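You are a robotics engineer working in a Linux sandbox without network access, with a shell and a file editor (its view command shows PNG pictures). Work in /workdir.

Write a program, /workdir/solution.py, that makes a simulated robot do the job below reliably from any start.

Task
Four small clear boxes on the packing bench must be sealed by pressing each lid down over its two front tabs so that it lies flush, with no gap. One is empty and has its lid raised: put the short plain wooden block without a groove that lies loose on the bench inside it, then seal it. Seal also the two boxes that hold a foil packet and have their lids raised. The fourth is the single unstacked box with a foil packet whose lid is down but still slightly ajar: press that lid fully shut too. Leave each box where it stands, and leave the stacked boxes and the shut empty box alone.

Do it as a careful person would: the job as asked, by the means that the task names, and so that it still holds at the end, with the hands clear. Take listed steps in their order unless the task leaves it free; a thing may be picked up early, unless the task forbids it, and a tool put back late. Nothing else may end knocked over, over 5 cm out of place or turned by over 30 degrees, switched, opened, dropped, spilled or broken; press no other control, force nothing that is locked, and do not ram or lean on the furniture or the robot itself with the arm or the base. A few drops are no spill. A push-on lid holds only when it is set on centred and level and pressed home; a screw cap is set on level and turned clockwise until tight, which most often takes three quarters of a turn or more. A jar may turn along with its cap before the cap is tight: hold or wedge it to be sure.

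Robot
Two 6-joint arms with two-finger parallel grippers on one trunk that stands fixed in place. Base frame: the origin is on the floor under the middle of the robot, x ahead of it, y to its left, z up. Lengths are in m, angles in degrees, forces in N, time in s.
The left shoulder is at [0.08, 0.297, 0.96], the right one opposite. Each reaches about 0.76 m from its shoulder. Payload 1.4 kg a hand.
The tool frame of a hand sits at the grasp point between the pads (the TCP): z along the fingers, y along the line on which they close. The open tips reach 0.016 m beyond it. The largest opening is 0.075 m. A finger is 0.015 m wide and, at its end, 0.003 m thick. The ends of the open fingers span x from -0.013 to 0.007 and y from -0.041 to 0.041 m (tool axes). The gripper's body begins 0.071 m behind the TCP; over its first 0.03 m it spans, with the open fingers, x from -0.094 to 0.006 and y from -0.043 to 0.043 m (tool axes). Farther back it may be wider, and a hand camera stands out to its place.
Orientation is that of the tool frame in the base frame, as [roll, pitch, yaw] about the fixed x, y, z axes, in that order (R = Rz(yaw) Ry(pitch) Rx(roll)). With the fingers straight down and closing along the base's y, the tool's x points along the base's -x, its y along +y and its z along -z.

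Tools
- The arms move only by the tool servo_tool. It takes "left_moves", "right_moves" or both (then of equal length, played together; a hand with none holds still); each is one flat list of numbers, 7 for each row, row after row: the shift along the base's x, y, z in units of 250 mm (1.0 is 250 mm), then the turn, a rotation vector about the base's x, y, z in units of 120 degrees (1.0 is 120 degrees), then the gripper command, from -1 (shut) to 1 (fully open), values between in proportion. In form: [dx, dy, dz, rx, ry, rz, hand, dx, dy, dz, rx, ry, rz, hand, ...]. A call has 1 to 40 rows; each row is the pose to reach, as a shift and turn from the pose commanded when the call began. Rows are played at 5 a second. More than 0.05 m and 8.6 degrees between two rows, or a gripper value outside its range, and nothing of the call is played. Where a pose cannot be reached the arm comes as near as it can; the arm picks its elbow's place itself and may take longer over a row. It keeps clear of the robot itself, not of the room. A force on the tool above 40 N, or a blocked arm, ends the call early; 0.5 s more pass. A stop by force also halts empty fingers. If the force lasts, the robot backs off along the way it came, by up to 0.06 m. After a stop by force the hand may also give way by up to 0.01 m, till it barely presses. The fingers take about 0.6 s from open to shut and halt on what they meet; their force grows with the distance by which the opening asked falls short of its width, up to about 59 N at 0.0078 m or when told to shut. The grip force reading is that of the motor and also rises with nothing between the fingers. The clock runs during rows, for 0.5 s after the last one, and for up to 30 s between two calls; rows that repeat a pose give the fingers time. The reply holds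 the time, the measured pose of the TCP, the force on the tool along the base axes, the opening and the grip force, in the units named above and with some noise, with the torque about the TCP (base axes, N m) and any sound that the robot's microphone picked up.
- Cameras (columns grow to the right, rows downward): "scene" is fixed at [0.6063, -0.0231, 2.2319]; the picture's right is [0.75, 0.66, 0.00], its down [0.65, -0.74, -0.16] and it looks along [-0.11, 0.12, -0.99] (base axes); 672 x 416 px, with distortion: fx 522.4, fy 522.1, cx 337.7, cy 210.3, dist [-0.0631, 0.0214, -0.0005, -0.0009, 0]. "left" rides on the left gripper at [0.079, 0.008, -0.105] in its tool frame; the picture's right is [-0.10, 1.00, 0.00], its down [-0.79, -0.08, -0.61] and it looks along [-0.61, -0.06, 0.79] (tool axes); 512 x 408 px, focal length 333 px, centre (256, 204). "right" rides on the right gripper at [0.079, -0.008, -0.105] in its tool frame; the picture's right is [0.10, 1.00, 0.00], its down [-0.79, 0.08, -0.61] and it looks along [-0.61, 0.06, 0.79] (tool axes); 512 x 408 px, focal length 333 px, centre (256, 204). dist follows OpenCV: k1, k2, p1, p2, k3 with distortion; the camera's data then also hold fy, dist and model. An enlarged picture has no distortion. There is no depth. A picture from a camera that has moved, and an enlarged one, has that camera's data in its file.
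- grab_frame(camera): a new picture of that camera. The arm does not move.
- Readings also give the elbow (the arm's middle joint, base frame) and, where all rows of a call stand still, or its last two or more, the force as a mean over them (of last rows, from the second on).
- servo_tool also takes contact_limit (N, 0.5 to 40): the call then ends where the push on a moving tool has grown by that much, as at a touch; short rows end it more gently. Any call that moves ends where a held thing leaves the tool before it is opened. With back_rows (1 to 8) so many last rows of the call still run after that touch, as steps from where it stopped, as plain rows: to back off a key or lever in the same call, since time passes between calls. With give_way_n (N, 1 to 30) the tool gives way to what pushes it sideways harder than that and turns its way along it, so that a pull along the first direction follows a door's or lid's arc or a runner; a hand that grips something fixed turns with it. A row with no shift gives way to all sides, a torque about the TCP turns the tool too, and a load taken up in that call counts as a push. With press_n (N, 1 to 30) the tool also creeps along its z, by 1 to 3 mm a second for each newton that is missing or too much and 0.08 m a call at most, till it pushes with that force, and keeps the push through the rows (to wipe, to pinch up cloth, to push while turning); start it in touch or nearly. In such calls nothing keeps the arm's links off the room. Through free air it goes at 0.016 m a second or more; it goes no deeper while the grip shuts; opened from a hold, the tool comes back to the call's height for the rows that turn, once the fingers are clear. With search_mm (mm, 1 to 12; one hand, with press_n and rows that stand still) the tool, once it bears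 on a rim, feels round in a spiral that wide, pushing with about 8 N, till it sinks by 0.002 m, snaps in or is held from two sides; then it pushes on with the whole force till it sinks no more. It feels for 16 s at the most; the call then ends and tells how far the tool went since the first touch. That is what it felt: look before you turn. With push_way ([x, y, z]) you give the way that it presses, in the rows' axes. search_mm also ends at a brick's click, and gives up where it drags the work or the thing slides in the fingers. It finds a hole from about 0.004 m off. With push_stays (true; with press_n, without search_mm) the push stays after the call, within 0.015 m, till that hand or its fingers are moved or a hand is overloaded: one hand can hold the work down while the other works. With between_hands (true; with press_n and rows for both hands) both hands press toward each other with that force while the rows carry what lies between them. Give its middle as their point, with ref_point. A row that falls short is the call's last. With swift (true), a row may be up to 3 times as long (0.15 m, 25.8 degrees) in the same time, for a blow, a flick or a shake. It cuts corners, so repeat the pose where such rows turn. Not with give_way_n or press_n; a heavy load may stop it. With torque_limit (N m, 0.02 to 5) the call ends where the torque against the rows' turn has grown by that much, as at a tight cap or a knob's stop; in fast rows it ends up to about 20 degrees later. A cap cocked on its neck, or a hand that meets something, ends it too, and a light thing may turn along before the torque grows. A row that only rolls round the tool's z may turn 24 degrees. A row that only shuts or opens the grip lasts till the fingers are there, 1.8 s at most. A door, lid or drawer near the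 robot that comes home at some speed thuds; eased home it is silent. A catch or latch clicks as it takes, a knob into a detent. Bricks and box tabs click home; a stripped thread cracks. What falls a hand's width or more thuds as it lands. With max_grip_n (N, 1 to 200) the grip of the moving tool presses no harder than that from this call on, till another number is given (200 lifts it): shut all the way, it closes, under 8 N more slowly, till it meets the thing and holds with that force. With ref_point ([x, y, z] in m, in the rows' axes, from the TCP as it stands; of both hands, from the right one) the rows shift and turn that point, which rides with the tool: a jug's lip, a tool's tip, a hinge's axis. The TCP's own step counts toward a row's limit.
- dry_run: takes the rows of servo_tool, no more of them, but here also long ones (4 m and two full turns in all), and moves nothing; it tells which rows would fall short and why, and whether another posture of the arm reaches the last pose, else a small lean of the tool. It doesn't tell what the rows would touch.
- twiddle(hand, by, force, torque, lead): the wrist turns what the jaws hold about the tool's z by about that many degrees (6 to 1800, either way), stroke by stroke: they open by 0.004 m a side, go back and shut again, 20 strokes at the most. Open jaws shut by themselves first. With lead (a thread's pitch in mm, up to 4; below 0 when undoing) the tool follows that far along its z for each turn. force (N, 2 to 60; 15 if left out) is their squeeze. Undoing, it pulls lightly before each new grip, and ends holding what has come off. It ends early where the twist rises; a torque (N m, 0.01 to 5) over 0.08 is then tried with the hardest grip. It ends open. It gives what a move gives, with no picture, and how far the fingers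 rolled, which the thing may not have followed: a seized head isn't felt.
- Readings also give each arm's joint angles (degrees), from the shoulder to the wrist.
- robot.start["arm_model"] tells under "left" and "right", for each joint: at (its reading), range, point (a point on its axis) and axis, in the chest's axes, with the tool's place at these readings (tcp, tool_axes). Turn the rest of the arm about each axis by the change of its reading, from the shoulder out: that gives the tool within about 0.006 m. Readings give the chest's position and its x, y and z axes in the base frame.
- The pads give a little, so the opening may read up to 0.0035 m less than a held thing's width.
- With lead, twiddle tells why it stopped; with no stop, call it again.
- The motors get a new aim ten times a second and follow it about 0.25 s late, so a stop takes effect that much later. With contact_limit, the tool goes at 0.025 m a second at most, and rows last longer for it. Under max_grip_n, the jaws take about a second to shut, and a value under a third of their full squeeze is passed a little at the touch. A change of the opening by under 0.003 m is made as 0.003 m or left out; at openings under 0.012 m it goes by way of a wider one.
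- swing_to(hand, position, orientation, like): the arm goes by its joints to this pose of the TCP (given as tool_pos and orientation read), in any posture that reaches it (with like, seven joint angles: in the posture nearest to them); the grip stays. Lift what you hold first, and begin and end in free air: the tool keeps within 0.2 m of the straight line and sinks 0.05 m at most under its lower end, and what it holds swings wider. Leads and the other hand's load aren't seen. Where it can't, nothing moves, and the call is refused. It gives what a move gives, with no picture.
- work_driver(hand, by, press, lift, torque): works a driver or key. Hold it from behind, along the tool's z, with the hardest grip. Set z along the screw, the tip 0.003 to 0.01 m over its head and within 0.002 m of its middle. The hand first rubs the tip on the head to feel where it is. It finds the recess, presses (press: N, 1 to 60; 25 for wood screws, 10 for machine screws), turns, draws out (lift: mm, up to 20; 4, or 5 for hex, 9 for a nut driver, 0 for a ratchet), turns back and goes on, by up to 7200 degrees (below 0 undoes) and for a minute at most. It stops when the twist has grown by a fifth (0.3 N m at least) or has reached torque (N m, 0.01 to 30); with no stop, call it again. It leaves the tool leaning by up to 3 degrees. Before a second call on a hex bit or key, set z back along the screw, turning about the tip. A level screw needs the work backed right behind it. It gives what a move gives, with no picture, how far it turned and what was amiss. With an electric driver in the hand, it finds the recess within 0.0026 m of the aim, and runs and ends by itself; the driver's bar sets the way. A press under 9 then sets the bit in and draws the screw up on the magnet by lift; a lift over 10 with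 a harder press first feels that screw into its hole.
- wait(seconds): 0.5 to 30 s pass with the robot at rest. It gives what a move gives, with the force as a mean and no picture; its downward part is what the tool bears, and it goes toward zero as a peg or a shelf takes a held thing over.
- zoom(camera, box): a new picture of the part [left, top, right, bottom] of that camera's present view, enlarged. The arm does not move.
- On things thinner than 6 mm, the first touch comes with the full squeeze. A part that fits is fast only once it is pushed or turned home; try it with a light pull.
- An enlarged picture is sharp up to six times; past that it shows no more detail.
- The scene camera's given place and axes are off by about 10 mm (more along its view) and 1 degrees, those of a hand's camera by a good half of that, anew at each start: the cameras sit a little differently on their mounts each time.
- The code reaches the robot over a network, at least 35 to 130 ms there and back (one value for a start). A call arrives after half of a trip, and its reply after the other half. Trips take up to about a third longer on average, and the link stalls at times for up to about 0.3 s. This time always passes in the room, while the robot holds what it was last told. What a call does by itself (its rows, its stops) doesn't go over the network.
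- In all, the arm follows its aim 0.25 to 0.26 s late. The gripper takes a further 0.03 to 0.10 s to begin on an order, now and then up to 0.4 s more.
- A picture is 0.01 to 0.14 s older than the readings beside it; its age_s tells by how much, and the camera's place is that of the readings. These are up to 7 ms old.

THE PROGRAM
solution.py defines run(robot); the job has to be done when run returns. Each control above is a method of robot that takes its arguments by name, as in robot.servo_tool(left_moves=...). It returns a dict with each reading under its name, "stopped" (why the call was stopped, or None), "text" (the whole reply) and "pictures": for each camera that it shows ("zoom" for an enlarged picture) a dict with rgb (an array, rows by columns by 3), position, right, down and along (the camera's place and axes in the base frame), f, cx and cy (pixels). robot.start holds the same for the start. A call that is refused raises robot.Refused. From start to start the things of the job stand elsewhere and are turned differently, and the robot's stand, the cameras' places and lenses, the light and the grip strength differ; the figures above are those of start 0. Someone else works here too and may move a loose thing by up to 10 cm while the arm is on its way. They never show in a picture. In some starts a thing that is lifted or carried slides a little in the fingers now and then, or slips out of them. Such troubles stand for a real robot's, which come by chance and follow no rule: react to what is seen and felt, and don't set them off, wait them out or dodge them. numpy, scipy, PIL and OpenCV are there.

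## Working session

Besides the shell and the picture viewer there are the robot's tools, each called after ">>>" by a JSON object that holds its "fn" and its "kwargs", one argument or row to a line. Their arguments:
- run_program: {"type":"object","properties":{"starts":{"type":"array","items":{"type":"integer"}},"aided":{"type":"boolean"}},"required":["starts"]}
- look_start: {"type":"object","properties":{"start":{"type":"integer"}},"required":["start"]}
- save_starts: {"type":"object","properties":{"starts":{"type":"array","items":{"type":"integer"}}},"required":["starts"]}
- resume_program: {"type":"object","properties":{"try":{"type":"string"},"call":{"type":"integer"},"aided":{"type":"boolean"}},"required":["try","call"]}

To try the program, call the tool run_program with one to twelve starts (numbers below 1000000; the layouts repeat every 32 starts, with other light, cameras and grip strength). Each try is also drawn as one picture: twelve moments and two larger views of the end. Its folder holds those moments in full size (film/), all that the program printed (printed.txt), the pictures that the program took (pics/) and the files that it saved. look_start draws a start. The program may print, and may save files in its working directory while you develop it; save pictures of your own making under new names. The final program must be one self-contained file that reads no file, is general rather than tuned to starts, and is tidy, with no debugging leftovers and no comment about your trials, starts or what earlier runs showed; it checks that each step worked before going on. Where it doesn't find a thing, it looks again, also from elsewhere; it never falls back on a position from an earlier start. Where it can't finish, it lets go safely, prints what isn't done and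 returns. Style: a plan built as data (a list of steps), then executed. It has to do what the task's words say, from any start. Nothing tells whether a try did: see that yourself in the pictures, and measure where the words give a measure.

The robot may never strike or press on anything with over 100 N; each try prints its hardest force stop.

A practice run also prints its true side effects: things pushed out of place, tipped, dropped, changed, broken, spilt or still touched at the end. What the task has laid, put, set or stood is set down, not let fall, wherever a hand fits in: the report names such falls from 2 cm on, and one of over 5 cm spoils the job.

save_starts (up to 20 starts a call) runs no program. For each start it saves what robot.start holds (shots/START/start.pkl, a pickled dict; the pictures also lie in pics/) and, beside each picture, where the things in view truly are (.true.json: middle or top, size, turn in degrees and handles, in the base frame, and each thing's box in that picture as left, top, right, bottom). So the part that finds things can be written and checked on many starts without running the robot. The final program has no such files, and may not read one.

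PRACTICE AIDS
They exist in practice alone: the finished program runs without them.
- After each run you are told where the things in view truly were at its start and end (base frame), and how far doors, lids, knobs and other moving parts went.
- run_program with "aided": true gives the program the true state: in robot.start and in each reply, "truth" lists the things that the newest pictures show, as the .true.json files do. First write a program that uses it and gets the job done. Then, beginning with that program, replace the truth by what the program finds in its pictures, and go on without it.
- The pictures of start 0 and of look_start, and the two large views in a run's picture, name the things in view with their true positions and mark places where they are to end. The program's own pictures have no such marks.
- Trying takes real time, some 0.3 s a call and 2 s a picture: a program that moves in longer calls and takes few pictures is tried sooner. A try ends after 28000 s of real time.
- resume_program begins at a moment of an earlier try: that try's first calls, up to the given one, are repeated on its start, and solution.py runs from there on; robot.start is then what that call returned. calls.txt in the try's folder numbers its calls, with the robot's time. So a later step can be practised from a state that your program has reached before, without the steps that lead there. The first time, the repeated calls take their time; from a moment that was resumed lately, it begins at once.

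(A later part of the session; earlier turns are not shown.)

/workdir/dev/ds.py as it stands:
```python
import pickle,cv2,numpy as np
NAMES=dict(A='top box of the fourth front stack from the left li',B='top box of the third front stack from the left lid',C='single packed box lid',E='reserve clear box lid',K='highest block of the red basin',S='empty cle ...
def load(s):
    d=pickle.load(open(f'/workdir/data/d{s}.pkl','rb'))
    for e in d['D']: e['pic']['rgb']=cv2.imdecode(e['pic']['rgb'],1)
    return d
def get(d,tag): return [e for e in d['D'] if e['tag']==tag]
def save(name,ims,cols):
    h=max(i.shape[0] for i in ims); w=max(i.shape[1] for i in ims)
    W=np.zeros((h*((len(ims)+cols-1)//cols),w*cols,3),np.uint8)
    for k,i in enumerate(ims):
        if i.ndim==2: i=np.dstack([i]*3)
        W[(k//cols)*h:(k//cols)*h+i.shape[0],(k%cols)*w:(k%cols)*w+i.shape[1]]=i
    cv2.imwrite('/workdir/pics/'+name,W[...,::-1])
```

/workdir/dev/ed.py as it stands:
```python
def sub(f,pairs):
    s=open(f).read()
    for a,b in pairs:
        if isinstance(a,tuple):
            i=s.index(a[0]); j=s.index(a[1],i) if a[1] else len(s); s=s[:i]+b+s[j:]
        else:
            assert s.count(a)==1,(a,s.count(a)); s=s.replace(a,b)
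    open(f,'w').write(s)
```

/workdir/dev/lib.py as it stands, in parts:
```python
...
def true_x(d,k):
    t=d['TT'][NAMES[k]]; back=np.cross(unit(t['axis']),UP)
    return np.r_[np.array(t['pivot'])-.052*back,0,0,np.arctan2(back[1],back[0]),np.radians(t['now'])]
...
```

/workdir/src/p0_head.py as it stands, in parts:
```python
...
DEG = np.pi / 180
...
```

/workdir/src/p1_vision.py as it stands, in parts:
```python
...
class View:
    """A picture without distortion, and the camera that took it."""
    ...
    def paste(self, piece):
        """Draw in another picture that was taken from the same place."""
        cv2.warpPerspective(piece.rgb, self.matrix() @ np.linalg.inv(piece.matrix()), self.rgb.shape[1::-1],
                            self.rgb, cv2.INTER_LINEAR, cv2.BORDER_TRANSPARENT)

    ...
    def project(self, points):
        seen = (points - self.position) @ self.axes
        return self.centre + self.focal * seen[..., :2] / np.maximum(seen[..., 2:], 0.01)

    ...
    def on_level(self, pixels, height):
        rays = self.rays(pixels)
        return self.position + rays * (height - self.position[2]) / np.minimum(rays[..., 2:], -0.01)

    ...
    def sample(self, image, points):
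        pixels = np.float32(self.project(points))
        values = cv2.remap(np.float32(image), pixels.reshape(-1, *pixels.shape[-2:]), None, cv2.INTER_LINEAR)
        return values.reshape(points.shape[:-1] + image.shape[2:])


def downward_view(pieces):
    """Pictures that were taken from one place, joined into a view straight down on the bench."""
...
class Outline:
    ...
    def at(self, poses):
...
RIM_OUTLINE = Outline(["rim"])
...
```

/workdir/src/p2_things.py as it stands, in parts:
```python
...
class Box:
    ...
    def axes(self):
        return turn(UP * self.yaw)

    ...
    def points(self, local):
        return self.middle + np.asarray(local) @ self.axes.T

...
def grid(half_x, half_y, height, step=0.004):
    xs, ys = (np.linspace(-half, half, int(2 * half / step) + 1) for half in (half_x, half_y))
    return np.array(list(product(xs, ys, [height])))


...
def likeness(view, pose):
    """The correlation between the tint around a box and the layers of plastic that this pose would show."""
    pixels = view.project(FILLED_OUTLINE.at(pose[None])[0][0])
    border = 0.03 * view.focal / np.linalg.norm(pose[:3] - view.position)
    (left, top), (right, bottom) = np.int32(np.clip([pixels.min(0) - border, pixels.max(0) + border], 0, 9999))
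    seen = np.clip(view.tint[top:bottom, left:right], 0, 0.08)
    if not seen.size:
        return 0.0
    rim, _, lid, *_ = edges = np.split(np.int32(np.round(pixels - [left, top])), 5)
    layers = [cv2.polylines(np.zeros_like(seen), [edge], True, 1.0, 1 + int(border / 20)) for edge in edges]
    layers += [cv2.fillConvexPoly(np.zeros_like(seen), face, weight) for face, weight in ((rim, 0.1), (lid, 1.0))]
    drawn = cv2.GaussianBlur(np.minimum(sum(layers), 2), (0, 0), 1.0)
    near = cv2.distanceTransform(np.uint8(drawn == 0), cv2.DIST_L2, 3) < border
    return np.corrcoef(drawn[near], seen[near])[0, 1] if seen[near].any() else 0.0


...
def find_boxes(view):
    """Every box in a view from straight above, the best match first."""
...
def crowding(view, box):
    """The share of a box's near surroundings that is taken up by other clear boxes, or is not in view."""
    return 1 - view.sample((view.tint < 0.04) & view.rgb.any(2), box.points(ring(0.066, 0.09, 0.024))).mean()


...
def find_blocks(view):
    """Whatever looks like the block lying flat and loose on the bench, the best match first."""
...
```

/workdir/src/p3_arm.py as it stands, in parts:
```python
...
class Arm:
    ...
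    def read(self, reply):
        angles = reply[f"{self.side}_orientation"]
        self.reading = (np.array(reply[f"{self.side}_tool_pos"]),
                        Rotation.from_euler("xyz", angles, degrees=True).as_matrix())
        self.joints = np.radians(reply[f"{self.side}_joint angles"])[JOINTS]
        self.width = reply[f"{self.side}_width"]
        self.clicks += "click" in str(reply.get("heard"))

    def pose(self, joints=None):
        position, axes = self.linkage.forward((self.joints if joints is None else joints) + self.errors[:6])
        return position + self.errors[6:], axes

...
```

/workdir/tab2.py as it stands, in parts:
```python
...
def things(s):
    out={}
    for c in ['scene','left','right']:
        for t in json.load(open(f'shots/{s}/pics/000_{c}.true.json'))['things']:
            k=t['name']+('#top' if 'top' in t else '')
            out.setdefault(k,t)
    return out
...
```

>>> {"fn": "run_program", "kwargs": {
  "starts": [32019,64026,96027,128029,160006,192016]
}}

```text
start 32019: the program ran to its end; ended at 206 s after 115 calls; force stops 0; side effects: none; picture: runs/025_start32019/film.png
truly, at the start (base frame, m): highest block of the red basin middle [0.491, -0.166, 0.771], turned 154.0 degrees; reserve clear box top [0.595, -0.135, 0.763], turned -52.0 degrees; reserve clear box lid middle [0.637, -0.102, 0.841], turned to 85.0 degrees (shut 0.0, open 175.0); top box of the fourth front stack from the left li middle [0.351, 0.234, 0.841], turned to 80.0 degrees (shut 0.0, open 175.0); top box of the third front stack from the left lid middle [0.473, 0.049, 0.841], turned to 80.0 degrees (shut 0.0, open 175.0); single packed box lid middle [0.757, 0.322, 0.801], turned to 3.8 degrees (shut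 0.0, open 175.0); boxed foil packet middle [0.315, 0.205, 0.775], turned -52.0 degrees; top box of the fourth front stack from the left middle [0.311, 0.202, 0.773], turned -52.0 degrees; long foil scrap middle [0.324, 0.321, 0.761], its own corners [[0.297, 0.333, 0.76], [0.334, 0.293, 0.76], [0.351, 0.308, 0.76], [0.314, 0.349, 0.76]], 100% lying open; boxed foil packet middle [0.432, 0.017, 0.775], turned -52.0 degrees; top box of the third front stack from the left middle [0.433, 0.017, 0.773], turned -52.0 degrees; empty clear box lid middle [0.417, 0.374, 0.794], turned to 0.0 degrees (shut 0.0, open 175.0); empty clear box middle [0.417, 0.375, 0.774], turned -143.0 degrees; used foil sheet middle [0.243, 0.451, 0.777], its own corners [[0.168, 0.456, 0.771], [0.256, 0.372, 0.763], [0.31, 0.442, 0.785], [0.237, 0.532, 0.79]], 100% lying open; teal flowered mat middle [0.507, 0.272, 0.762], its own corners [[0.388, 0.274, 0.762], [0.468, 0.16, 0.762], [0.624, 0.27, 0.762], [0.544, 0.383, 0.762]], 100% lying open; used foil sheet middle [0.369, 0.495, 0.821], its own corners [[0.337, 0.457, 0.824], [0.403, 0.483, 0.828], [0.407, 0.54, 0.83], [0.325, 0.501, 0.822]], 100% lying open
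truly, at the end (base frame, m): highest block of the red basin middle [0.593, -0.133, 0.775], turned 127.0 degrees; reserve clear box top [0.595, -0.135, 0.763], turned -52.0 degrees; reserve clear box lid middle [0.594, -0.136, 0.794], turned to -0.0 degrees (shut 0.0, open 175.0); top box of the fourth front stack from the left li middle [0.312, 0.202, 0.794], turned to -0.0 degrees (shut 0.0, open 175.0); top box of the third front stack from the left lid middle [0.433, 0.018, 0.794], turned to -0.0 degrees (shut 0.0, open 175.0); single packed box lid middle [0.761, 0.33, 0.797], turned to -0.0 degrees (shut 0.0, open 175.0); used foil sheet middle [0.178, 0.615, 0.799], its own corners [[0.162, 0.563, 0.799], [0.233, 0.606, 0.805], [0.206, 0.673, 0.788], [0.097, 0.616, 0.796]], 96% lying open; used foil sheet middle [0.155, 0.665, 0.786], its own corners [[0.147, 0.609, 0.81], [0.218, 0.655, 0.797], [0.183, 0.747, 0.784], [0.068, 0.673, 0.787]], 92% lying open; used foil sheet middle [0.264, 0.512, 0.799], its own corners [[0.189, 0.477, 0.771], [0.322, 0.436, 0.803], [0.378, 0.532, 0.807], [0.175, 0.607, 0.814]], 90% lying open; used foil sheet middle [0.169, 0.501, 0.761], its own corners [[0.212, 0.59, 0.776], [0.081, 0.462, 0.737], [0.126, 0.412, 0.747], [0.257, 0.541, 0.788]], 100% lying open; used foil sheet middle [0.297, 0.552, 0.813], its own corners [[0.202, 0.555, 0.805], [0.373, 0.499, 0.812], [0.403, 0.552, 0.816], [0.207, 0.616, 0.811]], 99% lying open; used foil sheet middle [0.089, 0.701, 0.782], its own corners [[0.097, 0.759, 0.77], [0.031, 0.699, 0.795], [0.078, 0.643, 0.781], [0.147, 0.704, 0.767]], 100% lying open; used foil sheet middle [0.04, 0.716, 0.788], its own corners [[-0.051, 0.717, 0.816], [0.066, 0.647, 0.77], [0.125, 0.719, 0.766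], [0.014, 0.782, 0.775]], 89% lying open; long dark foil sheet across the heap's middle middle [0.32, 0.592, 0.819], its own corners [[0.201, 0.613, 0.816], [0.395, 0.511, 0.812], [0.449, 0.574, 0.816], [0.228, 0.674, 0.832]], 92% lying open; used foil sheet middle [0.243, 0.451, 0.777], its own corners [[0.168, 0.456, 0.771], [0.256, 0.372, 0.763], [0.31, 0.442, 0.785], [0.237, 0.532, 0.79]], 100% lying open; used foil sheet middle [0.131, 0.767, 0.789], its own corners [[0.05, 0.75, 0.788], [0.212, 0.755, 0.778], [0.212, 0.783, 0.787], [0.051, 0.779, 0.78]], 91% lying open
truly, parts that move: reserve clear box lid turns from 0 (shut) to 175 (open) degrees: 85 at the start, -0 to 85 on the way, -0 at the end; top box of the fourth front stack from the left li turns from 0 (shut) to 175 (open) degrees: 80 at the start, -0 to 80 on the way, -0 at the end; top box of the third front stack from the left lid turns from 0 (shut) to 175 (open) degrees: 80 at the start, -0 to 80 on the way, -0 at the end; single packed box lid turns from 0 (shut) to 175 (open) degrees: 3.8 at the start, -0 to 3.8 on the way, -0 at the end; empty clear box lid turns from 0 (shut) to 175 (open) degrees: 0 at the start, 0 to 0 on the way, 0 at the end; stacked clear box lid turns from 0 (shut) to 175 (open) degrees: -0 at the start, -0 to -0 on the way, -0 at the end; stacked clear box lid turns from 0 (shut) to 175 (open) degrees: -0 at the start, -0 to -0 on the way, -0 at the end; stacked clear box lid turns from 0 (shut) to 175 (open) degrees: -0 at the start, -0 to -0 on the way, -0 at the end
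done: look over the bench
done: put the block into the empty box
done: lower the lid of the empty box
done: press home the lid of the empty box
done: lower the lid of the first open box
done: press home the lid of the first open box
done: lower the lid of the second open box
done: press home the lid of the second open box
done: press home the lid of the ajar box
done: clear the hands

start 64026: the program ran to its end; ended at 213 s after 116 calls; force stops 0; side effects: none; picture: runs/025_start64026/film.png
truly, at the start (base frame, m): highest block of the red basin middle [0.485, -0.231, 0.771], turned -39.0 degrees; reserve clear box top [0.615, -0.09, 0.763], turned -48.0 degrees; reserve clear box lid middle [0.655, -0.054, 0.841], turned to 85.0 degrees (shut 0.0, open 175.0); top box of the fourth front stack from the left li middle [0.351, 0.264, 0.841], turned to 80.0 degrees (shut 0.0, open 175.0); top box of the third front stack from the left lid middle [0.483, 0.087, 0.841], turned to 80.0 degrees (shut 0.0, open 175.0); single packed box lid middle [0.75, 0.376, 0.801], turned to 3.8 degrees (shut 0.0, open 175.0); boxed foil packet middle [0.316, 0.233, 0.775], turned -48.0 degrees; top box of the fourth front stack from the left middle [0.313, 0.23, 0.773], turned -48.0 degrees; long foil scrap middle [0.319, 0.349, 0.761], its own corners [[0.291, 0.36, 0.76], [0.33, 0.322, 0.76], [0.346, 0.338, 0.76], [0.307, 0.377, 0.76]], 100% lying open; boxed foil packet middle [0.444, 0.052, 0.775], turned -48.0 degrees; top box of the third front stack from the left middle [0.444, 0.053, 0.773], turned -48.0 degrees; empty clear box lid middle [0.408, 0.408, 0.794], turned to 0.0 degrees (shut 0.0, open 175.0); empty clear box middle [0.408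, 0.409, 0.774], turned -139.0 degrees; teal flowered mat middle [0.504, 0.311, 0.762], its own corners [[0.385, 0.306, 0.762], [0.471, 0.198, 0.762], [0.621, 0.316, 0.762], [0.534, 0.425, 0.762]], 100% lying open; used foil sheet middle [0.23, 0.475, 0.777], its own corners [[0.155, 0.475, 0.771], [0.248, 0.397, 0.763], [0.297, 0.47, 0.785], [0.219, 0.556, 0.79]], 100% lying open; used foil sheet middle [0.353, 0.526, 0.821], its own corners [[0.323, 0.486, 0.824], [0.387, 0.516, 0.828], [0.388, 0.573, 0.83], [0.309, 0.53, 0.822]], 100% lying open
truly, at the end (base frame, m): highest block of the red basin middle [0.615, -0.083, 0.775], turned -49.0 degrees; reserve clear box top [0.614, -0.089, 0.763], turned -48.0 degrees; reserve clear box lid middle [0.613, -0.09, 0.794], turned to -0.0 degrees (shut 0.0, open 175.0); top box of the fourth front stack from the left li middle [0.313, 0.231, 0.794], turned to -0.0 degrees (shut 0.0, open 175.0); top box of the third front stack from the left lid middle [0.445, 0.053, 0.794], turned to -0.0 degrees (shut 0.0, open 175.0); single packed box lid middle [0.765, 0.385, 0.797], turned to -0.0 degrees (shut 0.0, open 175.0); used foil sheet middle [0.155, 0.635, 0.799], its own corners [[0.143, 0.582, 0.799], [0.211, 0.629, 0.805], [0.18, 0.695, 0.788], [0.075, 0.632, 0.796]], 96% lying open; used foil sheet middle [0.153, 0.521, 0.761], its own corners [[0.191, 0.612, 0.776], [0.068, 0.476, 0.737], [0.115, 0.43, 0.747], [0.238, 0.566, 0.788]], 100% lying open; used foil sheet middle [0.248, 0.537, 0.799], its own corners [[0.174, 0.497, 0.771], [0.309, 0.464, 0.803], [0.36, 0.563, 0.807], [0.153, 0.626, 0.814]], 90% lying open; used foil sheet middle [0.13, 0.683, 0.786], its own corners [[0.124, 0.627, 0.81], [0.193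, 0.677, 0.797], [0.153, 0.767, 0.784], [0.042, 0.686, 0.787]], 92% lying open; used foil sheet middle [0.278, 0.579, 0.813], its own corners [[0.183, 0.576, 0.805], [0.357, 0.53, 0.812], [0.384, 0.585, 0.816], [0.184, 0.638, 0.811]], 99% lying open; used foil sheet middle [0.23, 0.475, 0.777], its own corners [[0.155, 0.475, 0.771], [0.248, 0.397, 0.763], [0.297, 0.47, 0.785], [0.219, 0.556, 0.79]], 100% lying open; used foil sheet middle [0.062, 0.716, 0.782], its own corners [[0.066, 0.774, 0.77], [0.004, 0.71, 0.795], [0.054, 0.657, 0.781], [0.119, 0.722, 0.767]], 100% lying open; long dark foil sheet across the heap's middle middle [0.298, 0.62, 0.819], its own corners [[0.178, 0.634, 0.816], [0.378, 0.544, 0.812], [0.428, 0.61, 0.816], [0.202, 0.696, 0.832]], 92% lying open; used foil sheet middle [0.012, 0.728, 0.788], its own corners [[-0.079, 0.723, 0.816], [0.042, 0.661, 0.77], [0.097, 0.736, 0.766], [-0.018, 0.792, 0.775]], 89% lying open; used foil sheet middle [0.353, 0.526, 0.821], its own corners [[0.323, 0.486, 0.824], [0.387, 0.516, 0.828], [0.388, 0.573, 0.83], [0.309, 0.53, 0.822]], 100% lying open
truly, parts that move: reserve clear box lid turns from 0 (shut) to 175 (open) degrees: 85 at the start, -0 to 85 on the way, -0 at the end; top box of the fourth front stack from the left li turns from 0 (shut) to 175 (open) degrees: 80 at the start, -0 to 80 on the way, -0 at the end; top box of the third front stack from the left lid turns from 0 (shut) to 175 (open) degrees: 80 at the start, -0 to 80 on the way, -0 at the end; single packed box lid turns from 0 (shut) to 175 (open) degrees: 3.8 at the start, -0 to 3.8 on the way, -0 at the end; empty clear box lid turns from 0 (shut) to 175 (open) degrees: 0 at the start, 0 to 0 on the way, 0 at the end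; stacked clear box lid turns from 0 (shut) to 175 (open) degrees: -0 at the start, -0 to -0 on the way, -0 at the end; stacked clear box lid turns from 0 (shut) to 175 (open) degrees: -0 at the start, -0 to -0 on the way, -0 at the end; stacked clear box lid turns from 0 (shut) to 175 (open) degrees: -0 at the start, -0 to -0 on the way, -0 at the end
done: look over the bench
done: put the block into the empty box
done: lower the lid of the empty box
done: press home the lid of the empty box
done: lower the lid of the first open box
done: press home the lid of the first open box
done: lower the lid of the second open box
done: press home the lid of the second open box
done: press home the lid of the ajar box
done: clear the hands

start 96027: the program ran to its end; ended at 208 s after 116 calls; force stops 1, the hardest at 40 N; side effects: none; picture: runs/025_start96027/film.png
truly, at the start (base frame, m): highest block of the red basin middle [0.235, -0.105, 0.771], turned 95.0 degrees; reserve clear box top [0.379, -0.165, 0.763], turned -92.0 degrees; reserve clear box lid middle [0.433, -0.167, 0.841], turned to 85.0 degrees (shut 0.0, open 175.0); top box of the fourth front stack from the left li middle [0.435, 0.274, 0.841], turned to 80.0 degrees (shut 0.0, open 175.0); top box of the third front stack from the left lid middle [0.407, 0.055, 0.841], turned to 80.0 degrees (shut 0.0, open 175.0); single packed box lid middle [0.8, 0.076, 0.801], turned to 3.8 degrees (shut 0.0, open 175.0); boxed foil packet middle [0.355, 0.057, 0.775], turned -92.0 degrees; top box of the third front stack from the left middle [0.356, 0.057, 0.773], turned -92.0 degrees; boxed foil packet middle [0.389, 0.275, 0.775], turned -92.0 degrees; reserve clear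 box middle [0.377, -0.164, 0.773], turned -92.0 degrees; top box of the fourth front stack from the left middle [0.384, 0.276, 0.773], turned -92.0 degrees; square foil scrap middle [0.479, -0.141, 0.763], its own corners [[0.492, -0.123, 0.76], [0.459, -0.131, 0.76], [0.465, -0.158, 0.764], [0.499, -0.151, 0.765]], 100% lying open; loose foil packet middle [0.508, -0.077, 0.771], turned -3.0 degrees; long foil scrap middle [0.471, 0.357, 0.761], its own corners [[0.459, 0.384, 0.76], [0.461, 0.329, 0.76], [0.484, 0.33, 0.76], [0.482, 0.385, 0.76]], 100% lying open; blue flowered mat middle [0.571, 0.051, 0.762], its own corners [[0.485, 0.133, 0.762], [0.471, -0.011, 0.762], [0.655, -0.03, 0.762], [0.669, 0.115, 0.762]], 100% lying open; teal flowered mat middle [0.578, 0.201, 0.762], its own corners [[0.489, 0.28, 0.762], [0.476, 0.142, 0.762], [0.665, 0.123, 0.762], [0.679, 0.261, 0.762]], 100% lying open
truly, at the end (base frame, m): highest block of the red basin middle [0.38, -0.167, 0.775], turned 88.0 degrees; reserve clear box top [0.378, -0.165, 0.763], turned -92.0 degrees; reserve clear box lid middle [0.377, -0.165, 0.794], turned to -0.0 degrees (shut 0.0, open 175.0); top box of the fourth front stack from the left li middle [0.385, 0.275, 0.794], turned to -0.0 degrees (shut 0.0, open 175.0); top box of the third front stack from the left lid middle [0.356, 0.056, 0.794], turned to -0.0 degrees (shut 0.0, open 175.0); single packed box lid middle [0.805, 0.078, 0.797], turned to -0.0 degrees (shut 0.0, open 175.0)
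truly, parts that move: reserve clear box lid turns from 0 (shut) to 175 (open) degrees: 85 at the start, -0 to 85 on the way, -0 at the end; top box of the fourth front stack from the left li turns from 0 (shut) to 175 (open) degrees: 80 at the start, -0 to 80 on the way, -0 at the end; top box of the third front stack from the left lid turns from 0 (shut) to 175 (open) degrees: 80 at the start, -0 to 80 on the way, -0 at the end; single packed box lid turns from 0 (shut) to 175 (open) degrees: 3.8 at the start, -0 to 3.8 on the way, -0 at the end; empty clear box lid turns from 0 (shut) to 175 (open) degrees: 0 at the start, 0 to 0 on the way, 0 at the end; stacked clear box lid turns from 0 (shut) to 175 (open) degrees: -0 at the start, -0 to -0 on the way, -0 at the end; stacked clear box lid turns from 0 (shut) to 175 (open) degrees: -0 at the start, -0 to -0 on the way, -0 at the end; stacked clear box lid turns from 0 (shut) to 175 (open) degrees: -0 at the start, -0 to -0 on the way, -0 at the end
done: look over the bench
done: put the block into the empty box
done: lower the lid of the empty box
done: press home the lid of the empty box
done: lower the lid of the first open box
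done: press home the lid of the first open box
done: lower the lid of the second open box
the left arm did not finish its move (stopped in row 4 (left hand): the force on the tool passed its limit at 40 N (the readings are from after the stop); the commanded pose is now the measured one)
done: press home the lid of the second open box
done: press home the lid of the ajar box
done: clear the hands

start 128029: the program ran to its end; ended at 370 s after 228 calls; force stops 0; side effects: none; picture: runs/025_start128029/film.png
truly, at the start (base frame, m): highest block of the red basin middle [0.219, -0.148, 0.771], turned -95.0 degrees; reserve clear box top [0.316, -0.175, 0.763], turned -97.0 degrees; reserve clear box lid middle [0.37, -0.182, 0.841], turned to 85.0 degrees (shut 0.0, open 175.0); top box of the fourth front stack from the left li middle [0.407, 0.257, 0.841], turned to 80.0 degrees (shut 0.0, open 175.0); top box of the third front stack from the left lid middle [0.361, 0.041, 0.841], turned to 80.0 degrees (shut 0.0, open 175.0); single packed box lid middle [0.755, 0.031, 0.801], turned to 3.8 degrees (shut 0.0, open 175.0); reserve clear box middle [0.314, -0.175, 0.773], turned -97.0 degrees; boxed foil packet middle [0.31, 0.047, 0.775], turned -97.0 degrees; top box of the third front stack from the left middle [0.311, 0.047, 0.773], turned -97.0 degrees; boxed foil packet middle [0.362, 0.262, 0.775], turned -97.0 degrees; square foil scrap middle [0.418, -0.159, 0.763], its own corners [[0.433, -0.143, 0.76], [0.399, -0.148, 0.76], [0.403, -0.176, 0.764], [0.437, -0.171, 0.765]], 100% lying open; top box of the fourth front stack from the left middle [0.356, 0.263, 0.773], turned -97.0 degrees; loose foil packet middle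 [0.452, -0.098, 0.771], turned -8.0 degrees; grooved block middle [0.534, -0.243, 0.869], turned -9.0 degrees; grooved block middle [0.547, -0.26, 0.895], turned -30.0 degrees; half-round grooved block middle [0.466, -0.361, 0.9], turned -108.0 degrees
truly, at the end (base frame, m): highest block of the red basin middle [0.317, -0.178, 0.775], turned -96.0 degrees; reserve clear box top [0.316, -0.176, 0.763], turned -97.0 degrees; reserve clear box lid middle [0.315, -0.175, 0.794], turned to -0.0 degrees (shut 0.0, open 175.0); top box of the fourth front stack from the left li middle [0.357, 0.263, 0.794], turned to -0.0 degrees (shut 0.0, open 175.0); top box of the third front stack from the left lid middle [0.311, 0.047, 0.794], turned to -0.0 degrees (shut 0.0, open 175.0); single packed box lid middle [0.755, 0.031, 0.801], turned to 3.8 degrees (shut 0.0, open 175.0); grooved block middle [0.466, -0.468, 0.885], turned -117.0 degrees; grooved block middle [0.469, -0.555, 0.847], turned 145.0 degrees; half-round grooved block middle [0.488, -0.49, 0.887], turned -104.0 degrees
truly, parts that move: reserve clear box lid turns from 0 (shut) to 175 (open) degrees: 85 at the start, -0 to 85 on the way, -0 at the end; top box of the fourth front stack from the left li turns from 0 (shut) to 175 (open) degrees: 80 at the start, -0 to 80 on the way, -0 at the end; top box of the third front stack from the left lid turns from 0 (shut) to 175 (open) degrees: 80 at the start, -0 to 80 on the way, -0 at the end; single packed box lid turns from 0 (shut) to 175 (open) degrees: 3.8 at the start, 3.8 to 3.8 on the way, 3.8 at the end; empty clear box lid turns from 0 (shut) to 175 (open) degrees: 0 at the start, 0 to 0 on the way, 0 at the end
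done: look over the bench
done: put the block into the empty box
done: lower the lid of the empty box
done: press home the lid of the empty box
done: lower the lid of the first open box
done: press home the lid of the first open box
done: lower the lid of the second open box
done: press home the lid of the second open box
could not press home the lid of the ajar box: the hand's camera does not show the box
could not press home the lid of the ajar box: the hand's camera does not show the box
could not press home the lid of the ajar box: the hand's camera does not show the box
could not press home the lid of the ajar box: the hand's camera does not show the box
could not press home the lid of the ajar box: the hand's camera does not show the box
done: clear the hands
NOT DONE: press home the lid of the ajar box

start 160006: the program ran to its end; ended at 205 s after 112 calls; force stops 0; side effects: none; picture: runs/025_start160006/film.png
truly, at the start (base frame, m): highest block of the red basin middle [0.231, -0.183, 0.771], turned 112.0 degrees; reserve clear box top [0.369, -0.195, 0.763], turned -93.0 degrees; reserve clear box lid middle [0.422, -0.198, 0.841], turned to 85.0 degrees (shut 0.0, open 175.0); top box of the fourth front stack from the left li middle [0.431, 0.242, 0.841], turned to 80.0 degrees (shut 0.0, open 175.0); top box of the third front stack from the left lid middle [0.399, 0.023, 0.841], turned to 80.0 degrees (shut 0.0, open 175.0); single packed box lid middle [0.793, 0.04, 0.801], turned to 3.8 degrees (shut 0.0, open 175.0); boxed foil packet middle [0.348, 0.026, 0.775], turned -93.0 degrees; reserve clear box middle [0.367, -0.195, 0.773], turned -93.0 degrees; top box of the third front stack from the left middle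 [0.348, 0.026, 0.773], turned -93.0 degrees; boxed foil packet middle [0.385, 0.244, 0.775], turned -93.0 degrees; top box of the fourth front stack from the left middle [0.38, 0.245, 0.773], turned -93.0 degrees; square foil scrap middle [0.469, -0.173, 0.763], its own corners [[0.482, -0.155, 0.76], [0.449, -0.163, 0.76], [0.455, -0.19, 0.764], [0.488, -0.183, 0.765]], 100% lying open; loose foil packet middle [0.499, -0.109, 0.771], turned -4.0 degrees; half-round grooved block middle [0.577, -0.277, 0.9], turned 154.0 degrees; grooved block middle [0.591, -0.249, 0.869], turned -5.0 degrees; half-round grooved block middle [0.53, -0.37, 0.9], turned -104.0 degrees
truly, at the end (base frame, m): highest block of the red basin middle [0.372, -0.194, 0.775], turned 89.0 degrees; reserve clear box top [0.368, -0.195, 0.763], turned -93.0 degrees; reserve clear box lid middle [0.367, -0.195, 0.794], turned to -0.0 degrees (shut 0.0, open 175.0); top box of the fourth front stack from the left li middle [0.38, 0.245, 0.794], turned to -0.0 degrees (shut 0.0, open 175.0); top box of the third front stack from the left lid middle [0.349, 0.026, 0.794], turned to -0.0 degrees (shut 0.0, open 175.0); single packed box lid middle [0.793, 0.041, 0.797], turned to -0.0 degrees (shut 0.0, open 175.0)
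truly, parts that move: reserve clear box lid turns from 0 (shut) to 175 (open) degrees: 85 at the start, -0 to 85 on the way, -0 at the end; top box of the fourth front stack from the left li turns from 0 (shut) to 175 (open) degrees: 80 at the start, -0 to 80 on the way, -0 at the end; top box of the third front stack from the left lid turns from 0 (shut) to 175 (open) degrees: 80 at the start, -0 to 80 on the way, -0 at the end; single packed box lid turns from 0 (shut) to 175 (open) degrees: 3.8 at the start, -0 to 3.8 on the way, -0 at the end; empty clear box lid turns from 0 (shut) to 175 (open) degrees: 0 at the start, 0 to 0 on the way, 0 at the end; stacked clear box lid turns from 0 (shut) to 175 (open) degrees: -0 at the start, -0 to -0 on the way, -0 at the end; stacked clear box lid turns from 0 (shut) to 175 (open) degrees: -0 at the start, -0 to -0 on the way, -0 at the end; stacked clear box lid turns from 0 (shut) to 175 (open) degrees: -0 at the start, -0 to -0 on the way, -0 at the end
done: look over the bench
done: put the block into the empty box
done: lower the lid of the empty box
done: press home the lid of the empty box
done: lower the lid of the first open box
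done: press home the lid of the first open box
done: lower the lid of the second open box
done: press home the lid of the second open box
done: press home the lid of the ajar box
done: clear the hands

start 192016: the program ran to its end; ended at 216 s after 116 calls; force stops 0; side effects: none; picture: runs/025_start192016/film.png
truly, at the start (base frame, m): highest block of the red basin middle [0.291, -0.182, 0.771], turned -92.0 degrees; reserve clear box top [0.395, -0.137, 0.763], turned -84.0 degrees; reserve clear box lid middle [0.448, -0.131, 0.841], turned to 85.0 degrees (shut 0.0, open 175.0); top box of the fourth front stack from the left li middle [0.39, 0.305, 0.841], turned to 80.0 degrees (shut 0.0, open 175.0); top box of the third front stack from the left lid middle [0.392, 0.084, 0.841], turned to 80.0 degrees (shut 0.0, open 175.0); single packed box lid middle [0.778, 0.161, 0.801], turned to 3.8 degrees (shut 0.0, open 175.0); boxed foil packet middle [0.34, 0.079, 0.775], turned -84.0 degrees; top box of the third front stack from the left middle [0.341, 0.079, 0.773], turned -84.0 degrees; boxed foil packet middle [0.344, 0.301, 0.775], turned -84.0 degrees; top box of the fourth front stack from the left middle [0.339, 0.3, 0.773], turned -84.0 degrees; grooved block middle [0.605, -0.389, 0.885], turned -104.0 degrees; half-round grooved block middle [0.581, -0.285, 0.9], turned -95.0 degrees; long foil scrap middle [0.414, 0.393, 0.761], its own corners [[0.398, 0.418, 0.76], [0.407, 0.364, 0.76], [0.43, 0.368, 0.76], [0.42, 0.422, 0.76]], 100% lying open; grooved block middle [0.577, -0.279, 0.883], turned -90.0 degrees; teal flowered mat middle [0.541, 0.253, 0.762], its own corners [[0.442, 0.319, 0.762], [0.448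, 0.181, 0.762], [0.638, 0.188, 0.762], [0.632, 0.327, 0.762]], 100% lying open; half-round grooved block middle [0.631, -0.406, 0.887], turned -92.0 degrees
truly, at the end (base frame, m): highest block of the red basin middle [0.399, -0.137, 0.775], turned -84.0 degrees; reserve clear box top [0.395, -0.137, 0.763], turned -84.0 degrees; reserve clear box lid middle [0.394, -0.137, 0.794], turned to -0.0 degrees (shut 0.0, open 175.0); top box of the fourth front stack from the left li middle [0.339, 0.3, 0.794], turned to -0.0 degrees (shut 0.0, open 175.0); top box of the third front stack from the left lid middle [0.342, 0.079, 0.794], turned to -0.0 degrees (shut 0.0, open 175.0); single packed box lid middle [0.798, 0.158, 0.797], turned to -0.0 degrees (shut 0.0, open 175.0); used foil sheet middle [0.381, 0.629, 0.761], its own corners [[0.465, 0.681, 0.776], [0.285, 0.643, 0.737], [0.297, 0.577, 0.747], [0.476, 0.615, 0.788]], 100% lying open; used foil sheet middle [0.416, 0.546, 0.777], its own corners [[0.355, 0.591, 0.771], [0.384, 0.473, 0.763], [0.468, 0.503, 0.785], [0.454, 0.619, 0.79]], 100% lying open
truly, parts that move: reserve clear box lid turns from 0 (shut) to 175 (open) degrees: 85 at the start, -0 to 85 on the way, -0 at the end; top box of the fourth front stack from the left li turns from 0 (shut) to 175 (open) degrees: 80 at the start, -0 to 80 on the way, -0 at the end; top box of the third front stack from the left lid turns from 0 (shut) to 175 (open) degrees: 80 at the start, -0 to 80 on the way, -0 at the end; single packed box lid turns from 0 (shut) to 175 (open) degrees: 3.8 at the start, -0 to 3.8 on the way, -0 at the end; empty clear box lid turns from 0 (shut) to 175 (open) degrees: 0 at the start, 0 to 0 on the way, 0 at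 the end; stacked clear box lid turns from 0 (shut) to 175 (open) degrees: -0 at the start, -0 to -0 on the way, -0 at the end; stacked clear box lid turns from 0 (shut) to 175 (open) degrees: -0 at the start, -0 to -0 on the way, -0 at the end; stacked clear box lid turns from 0 (shut) to 175 (open) degrees: -0 at the start, -0 to -0 on the way, -0 at the end
done: look over the bench
done: put the block into the empty box
done: lower the lid of the empty box
done: press home the lid of the empty box
done: lower the lid of the first open box
done: press home the lid of the first open box
done: lower the lid of the second open box
done: press home the lid of the second open box
done: press home the lid of the ajar box
done: clear the hands
```

```bash
cd /workdir && ls runs/025_start128029/pics | grep png | tr '\n' ' ' | cut -c1-1500; sed -n 98,112p runs/025_start128029/calls.txt | cut -c1-100
```

```text
000_left.png 000_right.png 000_scene.png 005_zoom.png 006_zoom.png 007_zoom.png 008_zoom.png 009_zoom.png 010_zoom.png 011_zoom.png 012_zoom.png 013_zoom.png 014_zoom.png 016_zoom.png 017_zoom.png 018_zoom.png 019_zoom.png 020_zoom.png 021_zoom.png 022_zoom.png 023_zoom.png 024_zoom.png 025_zoom.png 026_zoom.png 027_zoom.png 028_zoom.png 029_zoom.png 030_zoom.png 033_left.png 034_zoom.png 037_left.png 038_zoom.png 041_left.png 042_zoom.png 045_left.png 046_zoom.png 049_left.png 050_zoom.png 053_left.png 054_zoom.png 058_right.png 059_zoom.png 062_right.png 063_zoom.png 066_right.png 068_right.png 074_right.png 078_right.png 080_right.png 083_right.png 093_right.png 094_zoom.png 098_right.png 105_right.png 106_zoom.png 110_right.png 119_right.png 120_zoom.png 124_right.png 131_right.png 132_zoom.png 135_right.png 146_left.png 147_zoom.png 151_left.png 158_left.png 159_zoom.png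 162_left.png 173_right.png 174_zoom.png 176_right.png 177_zoom.png 179_right.png 180_zoom.png 183_zoom.png 184_zoom.png 185_zoom.png 186_zoom.png 187_zoom.png 188_zoom.png 189_zoom.png 190_zoom.png 191_zoom.png 193_right.png 194_zoom.png 197_right.png 198_zoom.png 200_right.png 201_zoom.png 203_zoom.png 204_zoom.png 205_zoom.png 206_zoom.png 207_zoom.png 208_zoom.png 209_zoom.png 210_zoom.png 211_zoom.png 214_right.png 215_zoom.png 217_right.png 218_zoom.png 220_right.png 221_zoom.png 224_zoom.png 225_zoom.png 226_zoom.png 227_zoom.png 228_zoom.png 229_zoom.png 230_zoom.png 231_zoom.png 232_zoom.png 234_
98 156.6 s grab_frame
99 156.8 s zoom
100 160.7 s servo_tool
101 161.8 s servo_tool
102 161.9 s grab_frame
103 163.4 s servo_tool
104 165.1 s servo_tool
105 169.1 s servo_tool
106 172.2 s servo_tool
107 174.1 s servo_tool
108 174.2 s grab_frame
109 174.4 s zoom
110 179.2 s servo_tool
111 181.0 s servo_tool
112 181.2 s grab_frame
```

```bash
cd /workdir && cat runs/025_start128029/pics/005_zoom.json | tr -d ' \n' | cut -c1-500; echo; cat >> dev/lib.py <<'E'
import json
def loadpic(f):
    j=json.load(open(f[:-4]+'.json')); j['rgb']=cv2.imread(f)[...,::-1]
    j.setdefault('f',j.get('fx')); return j
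def mosaics(run):
    out=[];cur=[]
    for f in sorted(glob.glob(f'/workdir/runs/{run}/pics/*_zoom.png')):
        n=int(f.split('/')[-1][:3]); p=loadpic(f)
        if p['position'][2]<1.6: continue
        if cur and n!=last+1: out.append(cur); cur=[]
        cur.append(View(p)); last=n
    return [downward_view(c) for c in out+[cur]]
E
cat > dev/t_m.py <<'E'
exec(open('/workdir/dev/lib.py').read())
M=mosaics('025_start128029')
for v in M[:2]:
    for b in find_boxes(v)[:9]: print(b.middle,round(b.yaw/DEG),round(b.lid/DEG),'%.2f'%b.score,b.foil,'%.2f'%crowding(v,b))
    print([(b.middle,b.misfit) for b in find_blocks(v)])
v=M[0]; t=np.uint8(np.clip(v.tint/.08,0,1)*255)
cv2.imwrite('/tmp/fb.png',np.hstack([v.rgb[50:750,350:950,::-1],cv2.cvtColor(t,cv2.COLOR_GRAY2BGR)[50:750,350:950]]))
E
python dev/t_m.py
```

```text
{"position":[0.0485,-0.0039,1.7495],"right":[0.0661,-0.9978,0.0],"down":[-0.9243,-0.0613,-0.3768],"along":[0.3759,0.0249,-0.9263],"f":1043.9,"cx":970.4,"cy":604.9,"age_s":0.114}

[ 0.338 -0.171  0.783] 353 85 0.88 False 0.12
[0.331 0.052 0.791] 353 79 0.85 True 0.11
[0.377 0.268 0.792] 353 79 0.81 True 0.10
[0.581 0.32  0.787] 84 4 0.81 False 0.03
[0.791 0.039 0.787] 348 4 0.48 True 0.00
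[0.336 0.627 0.787] 354 4 0.46 False 0.38
[ 0.957 -0.065  0.781] 353 84 0.34 True 0.47
[0.953 0.671 0.787] 93 4 0.28 True 0.05
[0.438 0.041 0.787] 351 4 0.26 False 0.15
[(array([ 0.239, -0.143,  0.771]), np.float64(8.754040673856474e-05))]
[ 0.338 -0.171  0.784] 353 85 0.88 False 0.12
[0.332 0.052 0.79 ] 353 80 0.85 True 0.11
[0.377 0.268 0.792] 353 79 0.81 True 0.10
[0.581 0.32  0.787] 84 4 0.80 False 0.03
[0.789 0.039 0.787] 348 4 0.53 True 0.00
[0.336 0.627 0.787] 354 4 0.45 False 0.36
[ 0.933 -0.066  0.808] 353 80 0.37 True 0.46
[ 0.44  -0.198  0.787] 354 4 0.33 False 0.01
[0.967 0.083 0.794] 351 91 0.27 True 0.59
[(array([ 0.239, -0.143,  0.771]), np.float64(8.108235106752014e-05))]
```

View /tmp/fb.png

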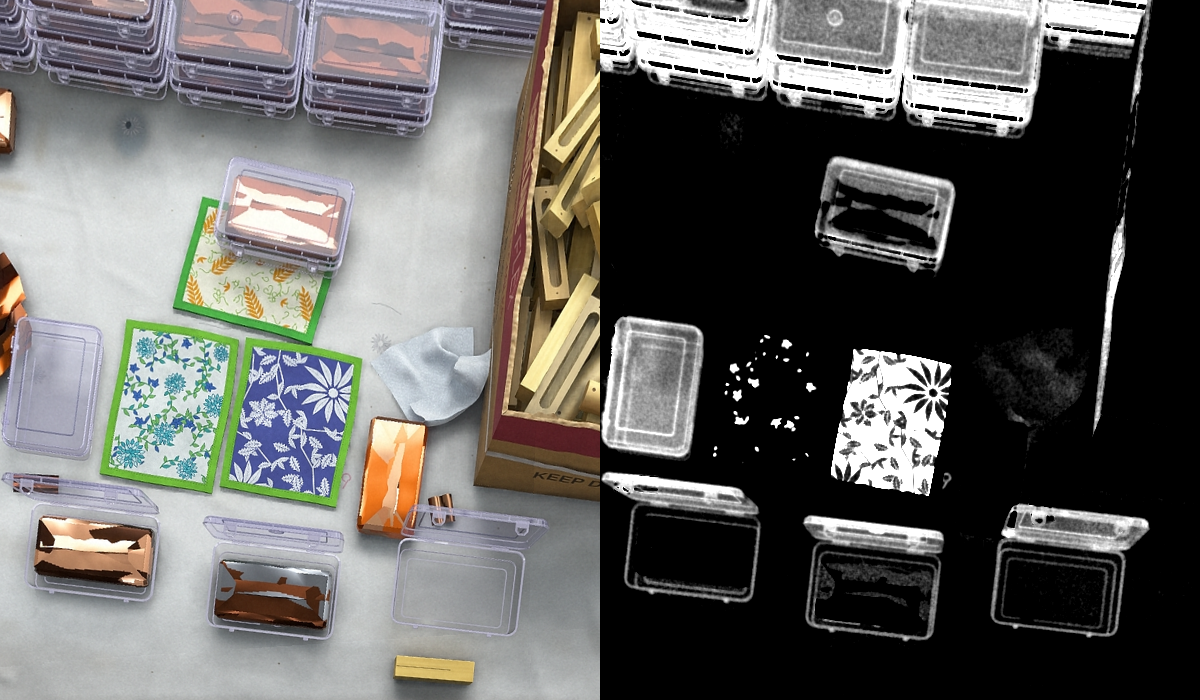

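```bash
cd /workdir && cat > dev/t_m.py <<'E'
exec(open('/workdir/dev/lib.py').read())
P='/workdir/runs/025_start128029/pics/'
ims=[]
for n in (33,37,41,45,49,53):
    v=View(loadpic(P+'%03d_left.png'%n)); v.paste(View(loadpic(P+'%03d_zoom.png'%(n+1)))); d=downward_view([v]); print(n)
    for b in find_boxes(d)[:3]: print('  ',b.middle,round(b.yaw/DEG),round(b.lid/DEG),'%.2f'%b.score,b.foil,'%.2f'%crowding(d,b))
ims=[cv2.resize(cv2.imread(P+f+'.png'),None,fx=.65,fy=.65,interpolation=cv2.INTER_AREA) for f in ('053_left','173_right','176_right','179_right')]
cv2.imwrite('/tmp/fb.png',np.hstack(ims))
E
python dev/t_m.py
```

```text
33
   [0.502 0.313 0.787] 81 4 0.55 False 0.43
   [0.396 0.274 0.782] 74 78 0.48 False 0.61
   [0.278 0.576 0.79 ] 2 88 0.45 False 0.08
37
   [0.359 0.258 0.789] 353 80 0.56 True 0.12
   [0.496 0.309 0.787] 87 4 0.55 False 0.07
   [ 0.752 -0.063  0.787] 63 4 0.42 True 0.34
41
   [ 0.458 -0.397  0.751] 201 87 0.52 False 0.02
   [0.309 0.039 0.79 ] 353 80 0.44 True 0.06
   [0.414 0.03  0.788] 90 78 0.41 False 0.19
45
   [0.874 0.003 0.787] 351 90 0.52 False 0.37
   [ 0.767 -0.007  0.787] 78 4 0.49 True 0.14
   [0.959 0.363 0.787] 321 4 0.39 False 0.28
49
   [0.56  0.309 0.787] 81 4 0.86 False 0.15
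   [0.927 0.414 0.782] 351 88 0.69 True 0.32
   [1.033 0.402 0.781] 171 80 0.50 False 0.58
53
   [0.898 0.658 0.787] 51 4 0.66 True 0.51
   [0.479 0.712 0.787] 141 4 0.53 False 0.17
   [0.756 0.632 0.763] 60 80 0.37 True 0.23
```

View /tmp/fb.png

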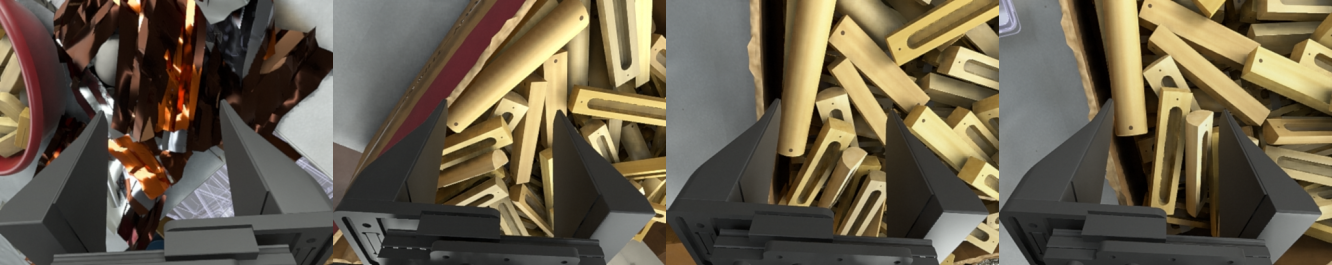

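```bash
cd /workdir && cat > dev/mk_mos.py <<'E'
exec(open('/workdir/dev/lib.py').read())
import os
os.makedirs('/workdir/data/mos',exist_ok=True)
for d in sorted(glob.glob('/workdir/runs/*_start*')):
    run=d.split('/')[-1]; s=int(run.split('start')[1].split('_')[0]); f=f'/workdir/data/mos/{s}.pkl'
    if os.path.exists(f) or run<'012': continue
    try: v=mosaics(run)[0]
    except Exception as e: print(run,e); continue
    pickle.dump(dict(rgb=v.rgb,position=v.position,right=v.axes[:,0],down=v.axes[:,1],along=v.axes[:,2],f=v.focal,cx=v.centre[0]+.5,cy=v.centre[1]+.5),open(f,'wb'))
print(len(os.listdir('/workdir/data/mos')))
E
python dev/mk_mos.py
python - <<'E'
exec(open('/workdir/dev/lib.py').read())
P='/workdir/runs/025_start128029/pics/'
v=View(loadpic(P+'053_left.png')); d=downward_view([v]); r,c=np.nonzero(d.rgb.any(2)); p=d.on_level(np.c_[c,r].astype(float),.787)
print('share of drawn pixels behind the camera',((p-v.position)@v.axes[:,2]<0).mean())
exec(open('/workdir/dev/ed.py').read())
sub('/workdir/src/p2_things.py',[('''cv2.DIST_L2, 3) < border
''','''cv2.DIST_L2, 3) < border
    near &= view.rgb[top:bottom, left:right, 0] < 250       # glare has no tint
''')])
E
cat > dev/t_mos.py <<'E'
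exec(open('/workdir/dev/lib.py').read())
from tab2 import things
from multiprocessing import Pool
def one(f):
    s=int(f.split('/')[-1][:-4]); v=View(pickle.load(open(f,'rb'))); d=dict(TT=things(s%32)); T={k:true_x(d,k) for k in 'EABC'}; out=[]
    for b in find_boxes(v):
        k=[k for k in T if np.linalg.norm((T[k][:3]-b.middle)[:2])<.07]; k=k[0] if k else 'S' if b.score>.6 and not b.foil and crowding(v,b)<.3 else '?'
        ins=v.sample(v.colour,b.points(grid(.03,.055,-.006))); dist=min(np.hypot(b.middle[0]-.06,b.middle[1]-y) for y in(-.3,.3))
        out.append((k,s,round(float(b.score),2),bool(b.raised),round(float(np.mean(ins[:,0]-ins[:,1]>.1)),2),round(float(ins[:,2].std()),2),round(float(crowding(v,b)),2),round(float(dist),2)))
    return out
if __name__=='__main__':
  F=sorted(glob.glob('/workdir/data/mos/*.pkl')); R=sum(Pool(2).map(one,F),[])
  for k in 'EABCS':
    r=[x for x in R if x[0]==k]; a=np.array([x[2:] for x in r],float); print(k,len(r),'min',a.min(0),'max',a.max(0),'worst',sorted((x[2],x[1]) for x in r)[:4])
  print(sorted([x[2:]+(x[1],) for x in R if x[0]=='?' and x[7]<.85 and (x[3] or x[6]<.3)])[::-1][:12])
E
time python dev/t_mos.py
```

```text
42
share of drawn pixels behind the camera 0.0
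E 41 min [0.83 1.   0.   0.03 0.   0.27] max [0.94 1.   0.   0.11 0.12 0.66] worst [(0.83, 67), (0.85, 160006), (0.85, 320020), (0.86, 43)]
A 41 min [0.7  1.   0.54 0.32 0.   0.26] max [0.91 1.   0.94 0.69 0.21 0.59] worst [(0.7, 78), (0.76, 32), (0.77, 67), (0.78, 7687)]
B 41 min [0.8  1.   0.48 0.32 0.   0.31] max [0.94 1.   0.62 0.68 0.11 0.55] worst [(0.8, 64015), (0.81, 32), (0.85, 128029), (0.86, 78)]
C 41 min [0.59 0.   0.41 0.12 0.   0.68] max [0.89 0.   1.   0.27 0.17 0.8 ] worst [(0.59, 32), (0.62, 128029), (0.72, 53), (0.73, 63)]
S 36 min [0.77 0.   0.   0.03 0.   0.34] max [0.96 0.   0.   0.07 0.24 0.55] worst [(0.77, 32), (0.81, 128029), (0.83, 78), (0.85, 64015)]
[(0.59, True, 0.11, 0.89, 0.64, 0.48, 9), (0.49, False, 0.04, 0.19, 0.24, 0.38, 160006), (0.48, True, 0.52, 0.38, 0.05, 0.67, 9), (0.48, False, 0.06, 0.18, 0.25, 0.48, 55), (0.46, False, 0.04, 0.23, 0.19, 0.38, 12), (0.46, False, 0.04, 0.18, 0.27, 0.47, 3), (0.45, False, 0.04, 0.19, 0.26, 0.39, 48), (0.44, True, 0.0, 0.14, 0.32, 0.81, 63), (0.44, False, 0.05, 0.2, 0.24, 0.39, 86), (0.43, False, 0.0, 0.1, 0.29, 0.32, 60), (0.42, True, 0.0, 0.34, 0.32, 0.5, 32019), (0.42, True, 0.0, 0.19, 0.48, 0.8, 62)]
real	1m11.117s
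user	2m1.651s
sys	0m2.950s
```

```bash
cd /workdir && cat > dev/t_m.py <<'E'
exec(open('/workdir/dev/lib.py').read())
P='/workdir/runs/025_start128029/pics/'
ims=[]
for n,h in ((58,'right'),(45,'left'),(41,'left')):
    v=View(loadpic(P+'%03d_%s.png'%(n,h))); v.paste(View(loadpic(P+'%03d_zoom.png'%(n+1)))); d=downward_view([v]); print(n,v.position,v.axes[:,2])
    im=d.rgb.copy()
    for b in find_boxes(d)[:2]: print('  ',b.middle,round(b.yaw/DEG),round(b.lid/DEG),'%.2f'%b.score,b.foil,'%.2f'%crowding(d,b)); cv2.polylines(im,[np.int32(d.project(RIM_OUTLINE.at(b.pose[None])[0][0]))],True,(255,0,0),3)
    ims.append(cv2.resize(im,None,fx=.36,fy=.36,interpolation=cv2.INTER_AREA))
cv2.imwrite('/tmp/fb.png',np.hstack(ims)[...,::-1])
E
python dev/t_m.py; ls -d runs/*start9
```

```text
58 [ 0.223 -0.389  1.092] [ 0.474 -0.371 -0.798]
   [ 0.514 -0.376  0.787] 351 4 0.58 True 0.16
   [ 0.477 -0.743  0.74 ] 38 84 0.43 True 0.27
45 [0.451 0.065 1.079] [ 0.565  0.161 -0.809]
   [ 0.767 -0.007  0.787] 78 4 0.54 True 0.14
   [0.874 0.003 0.787] 351 90 0.52 False 0.37
41 [0.176 0.153 1.09 ] [ 0.441 -0.4   -0.803]
   [ 0.458 -0.397  0.751] 201 87 0.52 False 0.02
   [0.309 0.039 0.79 ] 353 80 0.45 True 0.06
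runs/008_start9
runs/014_start9
runs/015_start9
```

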